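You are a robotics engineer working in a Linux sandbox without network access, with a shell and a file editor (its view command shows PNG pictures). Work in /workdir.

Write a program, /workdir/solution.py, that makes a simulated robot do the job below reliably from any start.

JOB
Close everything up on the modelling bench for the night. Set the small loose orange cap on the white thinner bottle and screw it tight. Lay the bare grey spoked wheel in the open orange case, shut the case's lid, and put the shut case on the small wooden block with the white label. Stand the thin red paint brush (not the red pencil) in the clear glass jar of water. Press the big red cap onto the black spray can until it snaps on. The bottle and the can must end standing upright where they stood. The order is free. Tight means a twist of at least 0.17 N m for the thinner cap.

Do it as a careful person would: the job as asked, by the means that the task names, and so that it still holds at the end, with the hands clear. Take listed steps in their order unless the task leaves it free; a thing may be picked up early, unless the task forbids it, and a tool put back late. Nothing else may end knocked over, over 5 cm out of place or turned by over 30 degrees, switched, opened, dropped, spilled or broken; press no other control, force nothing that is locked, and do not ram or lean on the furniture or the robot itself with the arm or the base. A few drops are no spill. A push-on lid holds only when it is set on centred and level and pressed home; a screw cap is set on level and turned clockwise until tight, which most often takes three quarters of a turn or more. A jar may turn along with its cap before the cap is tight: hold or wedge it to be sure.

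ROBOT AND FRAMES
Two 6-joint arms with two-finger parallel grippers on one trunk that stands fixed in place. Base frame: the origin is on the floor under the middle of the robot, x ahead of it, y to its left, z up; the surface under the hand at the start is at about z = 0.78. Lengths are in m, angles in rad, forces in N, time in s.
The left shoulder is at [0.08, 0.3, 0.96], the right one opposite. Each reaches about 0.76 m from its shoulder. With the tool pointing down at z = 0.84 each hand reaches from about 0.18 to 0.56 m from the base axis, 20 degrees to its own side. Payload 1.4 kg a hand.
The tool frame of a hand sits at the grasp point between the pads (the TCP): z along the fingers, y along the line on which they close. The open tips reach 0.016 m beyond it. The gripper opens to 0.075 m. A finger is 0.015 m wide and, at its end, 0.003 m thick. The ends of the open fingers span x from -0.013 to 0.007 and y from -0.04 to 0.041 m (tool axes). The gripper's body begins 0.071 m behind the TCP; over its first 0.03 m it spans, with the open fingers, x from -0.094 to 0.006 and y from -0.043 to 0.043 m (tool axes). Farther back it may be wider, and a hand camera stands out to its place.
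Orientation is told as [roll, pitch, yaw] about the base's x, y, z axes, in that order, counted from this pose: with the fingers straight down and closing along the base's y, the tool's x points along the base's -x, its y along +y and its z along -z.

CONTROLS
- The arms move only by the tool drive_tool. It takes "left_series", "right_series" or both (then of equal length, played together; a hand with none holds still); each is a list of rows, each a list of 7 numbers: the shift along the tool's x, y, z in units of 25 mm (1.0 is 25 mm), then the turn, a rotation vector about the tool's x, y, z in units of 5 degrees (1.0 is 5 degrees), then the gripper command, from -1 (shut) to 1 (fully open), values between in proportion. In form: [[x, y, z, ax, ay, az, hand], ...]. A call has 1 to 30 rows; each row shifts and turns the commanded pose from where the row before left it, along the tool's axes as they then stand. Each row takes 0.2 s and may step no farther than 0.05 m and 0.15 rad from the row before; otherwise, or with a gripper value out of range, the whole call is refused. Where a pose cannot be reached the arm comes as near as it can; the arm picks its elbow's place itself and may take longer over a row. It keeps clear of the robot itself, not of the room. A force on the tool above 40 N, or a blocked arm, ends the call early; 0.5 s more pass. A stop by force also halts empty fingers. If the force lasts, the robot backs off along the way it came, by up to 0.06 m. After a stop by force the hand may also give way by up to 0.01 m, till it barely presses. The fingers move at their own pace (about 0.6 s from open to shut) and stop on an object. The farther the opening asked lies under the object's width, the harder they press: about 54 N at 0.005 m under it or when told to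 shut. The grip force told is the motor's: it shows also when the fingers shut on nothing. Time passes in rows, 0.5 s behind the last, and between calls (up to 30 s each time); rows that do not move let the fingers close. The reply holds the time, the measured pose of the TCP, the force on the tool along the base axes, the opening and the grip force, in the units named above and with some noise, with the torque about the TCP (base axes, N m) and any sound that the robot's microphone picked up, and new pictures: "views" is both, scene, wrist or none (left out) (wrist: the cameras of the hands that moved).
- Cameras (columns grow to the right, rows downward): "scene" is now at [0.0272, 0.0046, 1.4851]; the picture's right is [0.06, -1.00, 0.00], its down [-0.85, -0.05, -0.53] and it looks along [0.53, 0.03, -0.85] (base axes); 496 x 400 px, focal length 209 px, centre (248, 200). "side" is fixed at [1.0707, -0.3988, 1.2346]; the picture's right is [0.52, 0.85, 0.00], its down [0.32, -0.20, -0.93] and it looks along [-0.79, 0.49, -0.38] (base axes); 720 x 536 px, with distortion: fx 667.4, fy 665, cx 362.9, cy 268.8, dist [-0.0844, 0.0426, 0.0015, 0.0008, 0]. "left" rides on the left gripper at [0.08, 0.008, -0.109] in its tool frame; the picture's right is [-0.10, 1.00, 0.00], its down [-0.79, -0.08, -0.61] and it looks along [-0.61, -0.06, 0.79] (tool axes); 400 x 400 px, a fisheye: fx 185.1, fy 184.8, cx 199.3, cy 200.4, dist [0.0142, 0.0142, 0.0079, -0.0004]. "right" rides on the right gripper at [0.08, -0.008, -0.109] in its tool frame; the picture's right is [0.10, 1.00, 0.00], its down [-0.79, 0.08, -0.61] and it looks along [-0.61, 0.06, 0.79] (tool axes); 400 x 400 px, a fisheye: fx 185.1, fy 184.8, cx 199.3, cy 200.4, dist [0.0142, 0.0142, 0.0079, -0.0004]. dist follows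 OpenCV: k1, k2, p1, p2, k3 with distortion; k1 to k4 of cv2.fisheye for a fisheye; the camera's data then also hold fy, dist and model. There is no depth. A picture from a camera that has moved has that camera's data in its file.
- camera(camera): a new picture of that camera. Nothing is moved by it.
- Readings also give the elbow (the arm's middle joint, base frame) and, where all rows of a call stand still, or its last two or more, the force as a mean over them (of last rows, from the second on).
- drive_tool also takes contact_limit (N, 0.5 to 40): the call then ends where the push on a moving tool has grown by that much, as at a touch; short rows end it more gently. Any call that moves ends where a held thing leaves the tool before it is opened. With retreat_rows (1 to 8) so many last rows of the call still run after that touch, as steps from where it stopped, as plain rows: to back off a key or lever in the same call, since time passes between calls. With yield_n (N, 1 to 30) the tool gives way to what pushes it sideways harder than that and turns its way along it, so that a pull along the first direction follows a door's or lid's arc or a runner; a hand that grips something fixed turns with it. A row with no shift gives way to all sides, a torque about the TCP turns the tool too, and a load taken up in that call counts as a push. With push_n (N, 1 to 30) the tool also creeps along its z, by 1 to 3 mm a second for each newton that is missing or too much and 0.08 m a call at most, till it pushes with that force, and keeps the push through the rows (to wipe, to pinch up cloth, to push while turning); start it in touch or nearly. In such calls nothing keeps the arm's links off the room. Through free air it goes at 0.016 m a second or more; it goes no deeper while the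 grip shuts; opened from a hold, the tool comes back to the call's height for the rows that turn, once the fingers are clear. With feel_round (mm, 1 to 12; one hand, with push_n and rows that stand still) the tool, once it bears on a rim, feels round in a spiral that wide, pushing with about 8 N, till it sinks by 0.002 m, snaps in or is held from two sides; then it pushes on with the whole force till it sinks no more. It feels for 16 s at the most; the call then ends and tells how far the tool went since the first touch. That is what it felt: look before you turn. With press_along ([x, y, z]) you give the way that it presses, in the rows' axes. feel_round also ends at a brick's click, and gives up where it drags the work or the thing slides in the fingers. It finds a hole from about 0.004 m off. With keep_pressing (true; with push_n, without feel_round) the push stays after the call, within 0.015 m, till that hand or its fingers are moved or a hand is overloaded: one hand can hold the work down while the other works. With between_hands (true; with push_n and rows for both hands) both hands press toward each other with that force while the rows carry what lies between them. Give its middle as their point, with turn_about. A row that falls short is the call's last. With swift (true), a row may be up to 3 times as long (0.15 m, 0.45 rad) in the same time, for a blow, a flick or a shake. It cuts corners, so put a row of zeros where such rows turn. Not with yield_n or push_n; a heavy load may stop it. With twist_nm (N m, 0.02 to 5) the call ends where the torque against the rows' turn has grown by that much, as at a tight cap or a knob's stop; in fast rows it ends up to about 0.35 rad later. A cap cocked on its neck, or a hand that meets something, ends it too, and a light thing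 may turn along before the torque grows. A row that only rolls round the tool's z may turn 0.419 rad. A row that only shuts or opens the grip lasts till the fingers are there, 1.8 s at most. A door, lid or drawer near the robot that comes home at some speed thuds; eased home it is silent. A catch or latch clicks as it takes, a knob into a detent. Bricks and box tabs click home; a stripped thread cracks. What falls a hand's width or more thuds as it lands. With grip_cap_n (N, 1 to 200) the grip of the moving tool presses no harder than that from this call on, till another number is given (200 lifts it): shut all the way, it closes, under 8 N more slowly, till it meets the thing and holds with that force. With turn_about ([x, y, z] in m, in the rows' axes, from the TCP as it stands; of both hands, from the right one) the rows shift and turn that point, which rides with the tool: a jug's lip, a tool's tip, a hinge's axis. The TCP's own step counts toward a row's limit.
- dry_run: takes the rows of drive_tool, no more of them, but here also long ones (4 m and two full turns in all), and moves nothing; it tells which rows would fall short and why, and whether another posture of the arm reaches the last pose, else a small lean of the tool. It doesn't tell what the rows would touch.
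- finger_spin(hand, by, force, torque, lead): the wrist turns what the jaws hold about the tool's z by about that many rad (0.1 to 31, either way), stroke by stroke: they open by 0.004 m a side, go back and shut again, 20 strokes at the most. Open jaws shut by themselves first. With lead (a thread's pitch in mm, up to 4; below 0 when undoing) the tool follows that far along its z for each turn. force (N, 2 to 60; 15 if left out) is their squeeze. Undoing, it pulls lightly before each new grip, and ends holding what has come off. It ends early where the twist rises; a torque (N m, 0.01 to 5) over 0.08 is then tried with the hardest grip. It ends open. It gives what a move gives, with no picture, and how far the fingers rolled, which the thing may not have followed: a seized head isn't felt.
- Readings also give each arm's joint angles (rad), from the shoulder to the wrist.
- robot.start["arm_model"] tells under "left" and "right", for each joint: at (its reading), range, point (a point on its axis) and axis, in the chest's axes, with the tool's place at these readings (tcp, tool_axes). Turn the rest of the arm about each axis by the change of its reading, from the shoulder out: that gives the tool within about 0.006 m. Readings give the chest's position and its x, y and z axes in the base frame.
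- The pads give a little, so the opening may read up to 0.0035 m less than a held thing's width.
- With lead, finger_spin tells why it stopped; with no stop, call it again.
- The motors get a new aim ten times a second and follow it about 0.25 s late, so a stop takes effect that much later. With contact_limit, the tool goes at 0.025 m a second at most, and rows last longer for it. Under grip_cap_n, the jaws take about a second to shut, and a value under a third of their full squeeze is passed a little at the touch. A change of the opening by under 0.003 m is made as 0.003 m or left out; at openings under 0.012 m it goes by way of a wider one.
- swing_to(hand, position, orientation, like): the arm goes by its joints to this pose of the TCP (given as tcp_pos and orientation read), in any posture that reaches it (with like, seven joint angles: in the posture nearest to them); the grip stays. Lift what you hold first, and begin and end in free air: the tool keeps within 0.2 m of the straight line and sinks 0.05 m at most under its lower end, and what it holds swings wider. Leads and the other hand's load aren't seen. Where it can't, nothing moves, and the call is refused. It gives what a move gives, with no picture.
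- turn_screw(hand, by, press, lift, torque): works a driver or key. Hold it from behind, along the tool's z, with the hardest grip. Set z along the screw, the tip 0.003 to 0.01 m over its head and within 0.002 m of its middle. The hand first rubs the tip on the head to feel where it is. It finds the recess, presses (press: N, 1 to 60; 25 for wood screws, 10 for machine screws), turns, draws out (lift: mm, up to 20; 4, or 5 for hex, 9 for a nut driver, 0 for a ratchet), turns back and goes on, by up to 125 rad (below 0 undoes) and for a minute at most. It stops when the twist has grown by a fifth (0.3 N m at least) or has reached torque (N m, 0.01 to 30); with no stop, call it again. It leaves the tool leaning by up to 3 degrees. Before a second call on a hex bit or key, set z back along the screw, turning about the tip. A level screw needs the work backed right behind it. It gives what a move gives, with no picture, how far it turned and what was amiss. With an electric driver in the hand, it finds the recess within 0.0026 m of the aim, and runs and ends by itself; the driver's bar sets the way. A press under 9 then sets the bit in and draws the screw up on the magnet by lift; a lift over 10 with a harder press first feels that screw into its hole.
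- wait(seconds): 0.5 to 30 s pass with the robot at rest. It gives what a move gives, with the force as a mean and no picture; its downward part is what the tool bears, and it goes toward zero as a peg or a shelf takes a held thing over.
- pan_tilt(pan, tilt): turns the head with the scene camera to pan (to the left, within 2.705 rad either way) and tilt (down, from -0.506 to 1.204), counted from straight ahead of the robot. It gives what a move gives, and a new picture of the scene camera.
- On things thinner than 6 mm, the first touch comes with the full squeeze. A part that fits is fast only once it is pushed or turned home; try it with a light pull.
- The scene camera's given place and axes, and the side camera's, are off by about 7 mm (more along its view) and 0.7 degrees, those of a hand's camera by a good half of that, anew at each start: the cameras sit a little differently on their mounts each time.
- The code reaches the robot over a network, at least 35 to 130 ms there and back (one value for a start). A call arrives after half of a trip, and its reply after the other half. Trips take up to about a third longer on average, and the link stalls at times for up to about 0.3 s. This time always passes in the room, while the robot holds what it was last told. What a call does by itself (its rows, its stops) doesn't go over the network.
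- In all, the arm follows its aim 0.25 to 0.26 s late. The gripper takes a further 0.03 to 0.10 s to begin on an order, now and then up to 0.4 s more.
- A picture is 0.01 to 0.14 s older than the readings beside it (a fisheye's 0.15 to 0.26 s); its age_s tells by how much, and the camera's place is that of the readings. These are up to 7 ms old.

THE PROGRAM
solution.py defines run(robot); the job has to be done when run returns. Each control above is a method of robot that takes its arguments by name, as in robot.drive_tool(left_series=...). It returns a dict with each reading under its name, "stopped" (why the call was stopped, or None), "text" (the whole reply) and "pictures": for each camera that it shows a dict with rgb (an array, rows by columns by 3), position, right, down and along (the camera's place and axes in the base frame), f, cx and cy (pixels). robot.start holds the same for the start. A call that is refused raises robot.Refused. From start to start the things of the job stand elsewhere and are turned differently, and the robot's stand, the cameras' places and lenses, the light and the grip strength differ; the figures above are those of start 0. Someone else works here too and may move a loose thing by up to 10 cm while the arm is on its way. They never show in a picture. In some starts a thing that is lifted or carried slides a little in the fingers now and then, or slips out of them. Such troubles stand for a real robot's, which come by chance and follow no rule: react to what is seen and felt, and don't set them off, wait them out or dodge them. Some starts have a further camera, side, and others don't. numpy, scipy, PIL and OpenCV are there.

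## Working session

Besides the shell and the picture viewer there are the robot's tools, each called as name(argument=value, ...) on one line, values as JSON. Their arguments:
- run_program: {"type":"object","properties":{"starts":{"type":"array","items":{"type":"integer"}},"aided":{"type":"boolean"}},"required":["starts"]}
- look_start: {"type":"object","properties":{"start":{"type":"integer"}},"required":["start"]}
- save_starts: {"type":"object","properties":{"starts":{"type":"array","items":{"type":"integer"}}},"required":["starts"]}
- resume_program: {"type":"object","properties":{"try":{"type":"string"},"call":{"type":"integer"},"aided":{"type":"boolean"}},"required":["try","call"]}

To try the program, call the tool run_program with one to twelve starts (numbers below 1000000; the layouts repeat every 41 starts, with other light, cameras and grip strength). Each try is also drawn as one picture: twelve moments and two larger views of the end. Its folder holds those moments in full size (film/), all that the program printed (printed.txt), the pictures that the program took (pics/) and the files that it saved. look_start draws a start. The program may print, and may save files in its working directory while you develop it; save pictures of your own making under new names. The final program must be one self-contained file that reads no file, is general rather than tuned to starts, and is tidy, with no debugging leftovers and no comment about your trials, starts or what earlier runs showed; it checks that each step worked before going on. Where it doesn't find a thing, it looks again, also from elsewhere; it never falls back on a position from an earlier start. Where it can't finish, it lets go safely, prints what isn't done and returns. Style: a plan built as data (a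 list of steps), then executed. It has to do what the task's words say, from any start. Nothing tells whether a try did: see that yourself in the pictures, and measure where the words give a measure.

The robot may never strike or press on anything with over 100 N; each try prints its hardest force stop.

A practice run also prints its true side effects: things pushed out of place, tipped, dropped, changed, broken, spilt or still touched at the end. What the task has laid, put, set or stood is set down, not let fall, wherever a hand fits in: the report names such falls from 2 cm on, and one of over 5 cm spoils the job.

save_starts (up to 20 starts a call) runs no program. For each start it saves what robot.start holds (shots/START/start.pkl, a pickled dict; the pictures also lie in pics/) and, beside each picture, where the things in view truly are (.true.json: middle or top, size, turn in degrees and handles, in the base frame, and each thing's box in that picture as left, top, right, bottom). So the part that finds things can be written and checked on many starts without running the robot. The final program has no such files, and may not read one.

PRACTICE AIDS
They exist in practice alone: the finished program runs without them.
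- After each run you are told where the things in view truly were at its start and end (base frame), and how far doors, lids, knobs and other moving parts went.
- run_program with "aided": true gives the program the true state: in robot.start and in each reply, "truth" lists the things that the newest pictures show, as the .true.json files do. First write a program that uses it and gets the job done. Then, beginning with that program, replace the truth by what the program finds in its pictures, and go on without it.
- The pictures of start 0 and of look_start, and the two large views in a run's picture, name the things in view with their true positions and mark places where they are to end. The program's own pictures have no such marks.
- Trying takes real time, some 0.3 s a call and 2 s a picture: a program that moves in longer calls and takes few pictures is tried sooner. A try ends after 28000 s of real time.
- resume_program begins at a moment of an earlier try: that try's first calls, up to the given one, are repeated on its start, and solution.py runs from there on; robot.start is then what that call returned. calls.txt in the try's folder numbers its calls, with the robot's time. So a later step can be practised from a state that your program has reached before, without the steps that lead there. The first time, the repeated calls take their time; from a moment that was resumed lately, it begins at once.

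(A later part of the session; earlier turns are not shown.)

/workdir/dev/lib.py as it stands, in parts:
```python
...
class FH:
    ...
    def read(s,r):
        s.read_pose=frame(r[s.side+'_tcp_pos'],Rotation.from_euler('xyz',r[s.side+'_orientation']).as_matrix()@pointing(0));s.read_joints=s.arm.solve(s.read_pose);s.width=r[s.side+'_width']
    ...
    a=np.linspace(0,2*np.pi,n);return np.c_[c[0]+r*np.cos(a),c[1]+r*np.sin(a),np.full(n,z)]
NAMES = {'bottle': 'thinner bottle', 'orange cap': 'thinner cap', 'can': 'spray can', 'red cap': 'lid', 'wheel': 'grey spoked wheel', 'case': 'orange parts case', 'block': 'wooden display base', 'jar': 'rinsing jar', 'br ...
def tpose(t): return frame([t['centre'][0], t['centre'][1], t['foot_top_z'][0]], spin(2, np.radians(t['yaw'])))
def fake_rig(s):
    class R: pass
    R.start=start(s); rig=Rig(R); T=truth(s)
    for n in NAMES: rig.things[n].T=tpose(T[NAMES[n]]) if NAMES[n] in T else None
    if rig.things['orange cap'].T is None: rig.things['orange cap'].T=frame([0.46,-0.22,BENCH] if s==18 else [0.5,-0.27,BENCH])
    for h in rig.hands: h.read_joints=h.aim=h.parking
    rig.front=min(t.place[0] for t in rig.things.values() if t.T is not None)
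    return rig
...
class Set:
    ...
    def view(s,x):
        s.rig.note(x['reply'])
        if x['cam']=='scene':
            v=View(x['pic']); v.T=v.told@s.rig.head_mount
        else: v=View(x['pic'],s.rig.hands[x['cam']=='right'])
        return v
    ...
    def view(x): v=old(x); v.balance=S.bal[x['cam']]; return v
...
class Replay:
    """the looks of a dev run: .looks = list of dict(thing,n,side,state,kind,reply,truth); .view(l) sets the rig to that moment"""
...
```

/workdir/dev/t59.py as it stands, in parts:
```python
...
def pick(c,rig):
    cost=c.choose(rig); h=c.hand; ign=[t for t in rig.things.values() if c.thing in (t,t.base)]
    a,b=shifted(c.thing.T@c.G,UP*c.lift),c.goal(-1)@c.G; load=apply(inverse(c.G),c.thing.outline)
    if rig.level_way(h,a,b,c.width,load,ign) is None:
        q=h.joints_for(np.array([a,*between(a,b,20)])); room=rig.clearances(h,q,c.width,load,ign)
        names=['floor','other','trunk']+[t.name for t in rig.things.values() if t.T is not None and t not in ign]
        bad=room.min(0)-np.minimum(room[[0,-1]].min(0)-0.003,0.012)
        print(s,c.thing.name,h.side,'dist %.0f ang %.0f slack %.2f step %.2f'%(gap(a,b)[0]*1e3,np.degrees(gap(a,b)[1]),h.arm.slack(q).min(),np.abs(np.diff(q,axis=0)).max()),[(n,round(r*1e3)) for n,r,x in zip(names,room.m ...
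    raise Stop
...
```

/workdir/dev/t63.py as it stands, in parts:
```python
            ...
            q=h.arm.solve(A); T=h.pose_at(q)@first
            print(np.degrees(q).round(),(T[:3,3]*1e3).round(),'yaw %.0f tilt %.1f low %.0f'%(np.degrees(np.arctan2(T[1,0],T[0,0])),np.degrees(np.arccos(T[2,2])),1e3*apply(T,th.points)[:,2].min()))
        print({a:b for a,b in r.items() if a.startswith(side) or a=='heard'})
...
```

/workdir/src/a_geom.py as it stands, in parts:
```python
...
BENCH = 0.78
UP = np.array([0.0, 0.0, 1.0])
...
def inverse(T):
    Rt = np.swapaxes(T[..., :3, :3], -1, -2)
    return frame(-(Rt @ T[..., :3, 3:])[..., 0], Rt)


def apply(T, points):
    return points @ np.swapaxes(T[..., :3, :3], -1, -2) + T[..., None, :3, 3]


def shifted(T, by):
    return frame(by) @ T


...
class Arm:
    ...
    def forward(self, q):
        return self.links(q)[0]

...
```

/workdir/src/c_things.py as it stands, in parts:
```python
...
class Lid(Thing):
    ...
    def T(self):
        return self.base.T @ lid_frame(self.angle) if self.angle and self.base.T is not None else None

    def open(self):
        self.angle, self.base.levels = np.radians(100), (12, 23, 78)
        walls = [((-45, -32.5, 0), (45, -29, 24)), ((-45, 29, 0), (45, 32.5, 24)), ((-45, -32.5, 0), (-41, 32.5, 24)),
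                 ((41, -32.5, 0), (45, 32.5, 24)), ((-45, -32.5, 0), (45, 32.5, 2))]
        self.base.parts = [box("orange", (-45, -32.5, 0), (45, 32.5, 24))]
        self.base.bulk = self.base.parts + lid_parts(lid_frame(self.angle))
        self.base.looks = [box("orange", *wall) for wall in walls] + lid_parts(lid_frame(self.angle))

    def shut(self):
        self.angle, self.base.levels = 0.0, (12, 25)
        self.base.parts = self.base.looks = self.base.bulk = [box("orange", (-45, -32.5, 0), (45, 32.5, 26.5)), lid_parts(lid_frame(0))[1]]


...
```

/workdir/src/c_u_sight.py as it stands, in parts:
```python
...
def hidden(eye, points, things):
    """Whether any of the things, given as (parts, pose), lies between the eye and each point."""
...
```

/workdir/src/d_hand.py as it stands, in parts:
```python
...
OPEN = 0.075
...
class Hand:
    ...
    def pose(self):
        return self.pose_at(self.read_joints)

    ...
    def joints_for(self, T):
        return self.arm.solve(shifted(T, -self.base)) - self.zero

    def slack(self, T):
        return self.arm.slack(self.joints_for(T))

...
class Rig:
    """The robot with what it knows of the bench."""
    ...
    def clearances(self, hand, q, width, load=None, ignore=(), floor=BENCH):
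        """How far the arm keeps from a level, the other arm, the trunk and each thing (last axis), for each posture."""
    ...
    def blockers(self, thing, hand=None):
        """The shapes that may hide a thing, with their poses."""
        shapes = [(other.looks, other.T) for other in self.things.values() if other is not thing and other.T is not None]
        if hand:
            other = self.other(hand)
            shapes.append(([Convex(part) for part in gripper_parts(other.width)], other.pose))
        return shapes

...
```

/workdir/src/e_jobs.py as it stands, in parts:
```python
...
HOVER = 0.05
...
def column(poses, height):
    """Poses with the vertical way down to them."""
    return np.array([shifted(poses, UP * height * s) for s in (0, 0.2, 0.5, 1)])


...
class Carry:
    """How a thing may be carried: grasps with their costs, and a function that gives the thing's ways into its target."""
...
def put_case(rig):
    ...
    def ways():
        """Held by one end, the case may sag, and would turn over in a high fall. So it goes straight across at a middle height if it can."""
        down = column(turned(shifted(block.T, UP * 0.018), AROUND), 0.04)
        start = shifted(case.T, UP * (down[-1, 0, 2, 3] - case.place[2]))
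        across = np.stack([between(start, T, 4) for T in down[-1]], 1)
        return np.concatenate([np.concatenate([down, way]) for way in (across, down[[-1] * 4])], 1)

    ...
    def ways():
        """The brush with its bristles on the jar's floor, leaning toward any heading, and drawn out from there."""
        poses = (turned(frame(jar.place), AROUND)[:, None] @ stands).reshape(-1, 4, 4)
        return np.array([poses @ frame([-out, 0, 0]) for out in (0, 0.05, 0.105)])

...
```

```bash
cd /workdir; cat > dev/t68.py <<'E'
exec(open('/workdir/dev/lib.py').read())
for run in sorted(glob.glob('/workdir/runs/029_*')+glob.glob('/workdir/runs/030_*')):
    R=Replay(os.path.basename(run)); o=[]
    for l in R.looks:
        if l['kind']=='follow_load' and l['thing']=='wheel':
            v=R.view(l); h=v.hand; th=h.load
            o.append(hidden(v.eye,apply(h.pose@h.first_hold,th.outline),R.rig.blockers(th)).mean())
    if max(o)>0.05: print(R.run,np.array(o))
E
python3 dev/t68.py; (python3 dev/t17.py "range(20)" 2 & python3 dev/t17.py "range(20,40)" 2; wait)
```

```text
029_start54 [0.   0.93 1.  ]
029_start58 [0.   0.11 0.33]
029_start61 [0.   0.67 1.   1.  ]
029_start62 [0.   0.41 1.  ]
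029_start65 [0.   0.   0.37 0.19 0.19]
029_start66 [0.   0.44 0.67]
029_start67 [0.   0.   0.26]
029_start71 [0.   0.04 0.48 0.26]
030_start72 [0.   0.74 0.   0.85 0.   0.89 1.  ]
030_start73 [0.   0.44 0.96]
030_start75 [0.11 0.3  0.63 0.63]
030_start76 [0.   0.   0.26]
030_start78 [0.   0.11 0.41 0.26]
030_start80 [0.   0.26 0.44 0.48]
030_start82 [0.   0.26 0.52 0.48]
030_start88 [0.   0.74 1.   1.   1.  ]
21 r2.1 r1.9 l0.3 r1.5 l0.3 l0.2 2.9*
2 r0.8 r2.2 l0.4 l1.1 l0.1 l1.1 2.3*
3 r1.0 r2.2 l0.4 r1.0 l0.3 l0.4 2.9*
23 r1.3 l0.7* l0.3 r0.7 l0.5 l0.3 0.1
5 r0.0 r2.3 r0.2 r3.1 l0.2 l0.7 0.2
6 r0.3 l1.8* r0.7 r5.1 l0.2 l0.3 0.3
27 r0.9 r2.2 l0.4 l1.4 l0.9 l0.9 2.5*
28 r0.7 r2.2 r0.7 r1.8 l0.0 l0.2 2.7*
9 r0.3 r1.9 r0.4 l2.8 l0.5 l0.3 0.2
29 r0.3 l2.3 l0.4 l2.9 l0.0 l1.4 1.8*
11 r0.4 r1.8 r0.3 r2.4 l0.0 l0.2 2.3*
31 r0.6 l2.6 l0.6 r3.0 l0.7 l1.1* 0.3
12 r0.3 r2.4 r0.4 l1.1 l1.8 l1.3* 2.0*
33 r0.7 r3.2 r0.3 l0.6 l0.2 l0.3 2.1*
13 r0.6 r2.2 l0.5 r1.6 l0.2 l1.3 2.5*
34 r0.1 r2.7 r0.4 l1.0 l0.2 l1.0 0.2
15 r0.1 r1.9 r1.8 l10.3 l0.3 l1.1 0.7
36 r1.5 r1.9 r0.2 r0.8 l5.2 l0.9 3.8*
16 r0.3 r2.3 l0.4 r0.6 l0.6 l0.9 0.2
39 r0.3 r1.7 l0.3 r1.2 l0.5 l1.2* 0.6
38.9956955909729
19 r1.7 l2.4 r0.5 l1.2 l0.3 l1.6 1.6*
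40.48730969429016
```

```bash
cd /workdir; cat > dev/t69.py <<'E'
exec(open('/workdir/dev/lib.py').read())
class Stop(Exception): pass
def halt(*a,**k): raise Stop
Rig.park=halt; Rig.travel=halt
keep=[]
_c=Carry.choose
def choose(self,rig):
    c=_c(self,rig); keep.append((c,self)); return c
Carry.choose=choose
for s,seed in eval(sys.argv[1]):
    rig=fake_rig(s); th=rig.things; rng=np.random.default_rng(s+1000*seed)
    for t in th.values():
        if t.looks: t.T=shifted(t.T,rng.normal([-.002,0,-.001],[.002,.002,.001]))
    for h in rig.hands:
        h.zero=np.radians(rng.uniform(-1,1,6)*[.3,.3,.3,3.5,2,2.7]); h.base=h.arm.forward(h.rest)[:3,3]-h.arm.forward(h.rest+h.zero)[:3,3]
    th['orange cap'].T=shifted(th['bottle'].T,UP*0.108); th['lid'].shut(); th['wheel'].T=None
    try: put_case(rig)
    except (Stop,Trouble): pass
    c,k=keep[-1]; print(s,seed,'cost %.1f'%c,'case',th['case'].place*1e3,'yaw %.0f'%np.degrees(np.arctan2(th['case'].T[1,0],th['case'].T[0,0])),'block',th['block'].place*1e3)
    if c==np.inf: continue
    h=k.hand; names=['floor','other','trunk']+[t.name for t in th.values() if t.T is not None and t.name!='case']
    q=h.joints_for(column(th['case'].T@k.G,HOVER)); r=rig.clearances(h,q,OPEN,None,(th['case'],),BENCH-.03).min(0)
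    print('  pick',h.side,np.degrees(q[0]).round(),{n:round(x*1e3) for n,x in zip(names,r) if x<0.025})
    q=h.joints_for(k.ways()[:,k.way]@k.G); r=rig.clearances(h,q,.072,apply(inverse(k.G),th['case'].outline),(th['case'],),BENCH-.03).min(0)
    print('  put',k.way,np.degrees(q[0]).round(),'slack %.2f'%h.arm.slack(q).min(),{n:round(x*1e3) for n,x in zip(names,r) if x<0.025})
E
python3 dev/t69.py "[(15,1),(15,2),(15,3),(15,4),(6,1),(6,2),(5,1),(5,2),(31,2),(29,2),(9,2),(28,1)]"
```

```text
15 1 cost 7.3 case [238.24 107.52 779.14] yaw 57 block [406.36  23.85 781.13]
  pick left [-39.   9. 138.  27.  18.  81.] {'trunk': 4, 'can': 15}
  put 63 [-44.  31. 101.  29. -15. -41.] slack 0.60 {'can': 20, 'block': 0}
15 2 cost 10.3 case [234.54 109.16 779.07] yaw 57 block [406.45  21.73 777.3 ]
  pick left [-38.   8. 140.  27.  20.  83.] {'trunk': 1, 'can': 16}
  put 63 [-44.  31. 103.  28. -13. -40.] slack 0.61 {'can': 23, 'block': 0}
15 3 cost 5.0 case [237.66 109.22 778.35] yaw 57 block [409.2   25.1  778.28]
  pick left [-35.  12. 136.  32.  22.  89.] {'trunk': 7, 'can': 12}
  put 63 [-41.  33. 100.  32. -11. -35.] slack 0.59 {'can': 22, 'block': 0}
15 4 cost 5.0 case [237.46 108.31 778.1 ] yaw 57 block [403.14  24.24 780.68]
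  pick left [-36.  11. 137.  31.  21.  88.] {'trunk': 6, 'can': 13}
  put 33 [ -45.   46.   76.   62.  -18. -100.] slack 0.31 {'can': 9, 'block': 0}
6 1 cost 12.2 case [377.6   35.29 780.46] yaw 88 block [524.33 -41.11 778.87]
  pick right [ 39.  36. 101.  23. -21. -43.] {'can': 1, 'orange cap': 8, 'bottle': 0}
  put 45 [ 21.  57.  58.  55. -27. -64.] slack 0.21 {'block': 0}
6 2 cost 5.1 case [376.25  32.86 780.6 ] yaw 88 block [522.71 -41.34 778.84]
  pick right [ 39.  34. 105.  20. -24. -45.] {'can': 6, 'orange cap': 13, 'bottle': 6}
  put 45 [ 21.  54.  64.  50. -29. -66.] slack 0.27 {'block': 0}
5 1 cost 3.6 case [284.69 -99.95 778.37] yaw 12 block [ 499.56 -127.08  778.81]
  pick right [ 38.  26. 117.  32.   5.  24.] {'orange cap': 16, 'bottle': 7}
  put 18 [20. 63. 45. 65.  3. 13.] slack 0.07 {'orange cap': 14, 'bottle': 14, 'block': 0}
5 2 cost 3.2 case [ 285.39 -102.12  779.84] yaw 12 block [ 502.74 -123.34  779.13]
  pick right [ 40.  21. 121.  25.   6.  29.] {'trunk': 15, 'orange cap': 14, 'bottle': 5}
  put 18 [21. 56. 57. 54.  4. 17.] slack 0.20 {'orange cap': 17, 'bottle': 15, 'block': 0}
31 2 cost 3.0 case [561.62  66.96 778.64] yaw 76 block [599.57 -86.29 777.49]
  pick right [ 28.  66.  53.  30. -31. -40.] {'block': 7}
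  put 0 [28. 49. 83. 11. 24. 24.] slack 0.39 {'block': 0}
29 2 cost 2.9 case [252.91  -8.94 779.78] yaw -67 block [458.65  75.23 779.11]
  pick left [-60.  43.  86.  50.  -1.   6.] {}
  put 63 [-37.  55.  61.  64.  -1.  60.] slack 0.23 {'can': 20, 'block': 0}
9 2 cost 2.8 case [296.75  56.45 779.47] yaw 70 block [517.2   25.43 778.88]
  pick left [-37.  24. 118.  34.  17.  72.] {}
  put 21 [-34.  55.  62.  49. -12. -29.] slack 0.25 {'can': 19, 'orange cap': 24, 'bottle': 10, 'block': 0}
28 1 cost 3.0 case [393.16 -66.15 781.15] yaw -65 block [561.04 -76.81 778.83]
  pick right [ 27.  42.  94.  43. -43. -87.] {'can': 10, 'bottle': 17}
  put 9 [25. 52. 78.  8.  8.  5.] slack 0.41 {'can': 23, 'orange cap': 25, 'bottle': 15, 'block': 0}
```

```bash
cd /workdir && ls && wc -l src/*.py && cat dev/build.sh
```

```text
dev
pics
runs
shots
solution.py
src
start0
view
  139 src/a_geom.py
  246 src/b_view.py
  173 src/c_things.py
  219 src/c_u_sight.py
  501 src/d_hand.py
  553 src/e_jobs.py
  101 src/f_plan.py
 1932 total
#!/bin/bash
# build.sh dev: with the logging harness; build.sh: the final program, without its log lines
cd /workdir
if [ -n "$1" ]; then cat src/[a-z]_*.py dev/harness.py > solution.py; else cat src/[a-z]_*.py | grep -v '^ *log(' > solution.py; fi
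python3 -c "import ast;ast.parse(open('/workdir/solution.py').read())"
```

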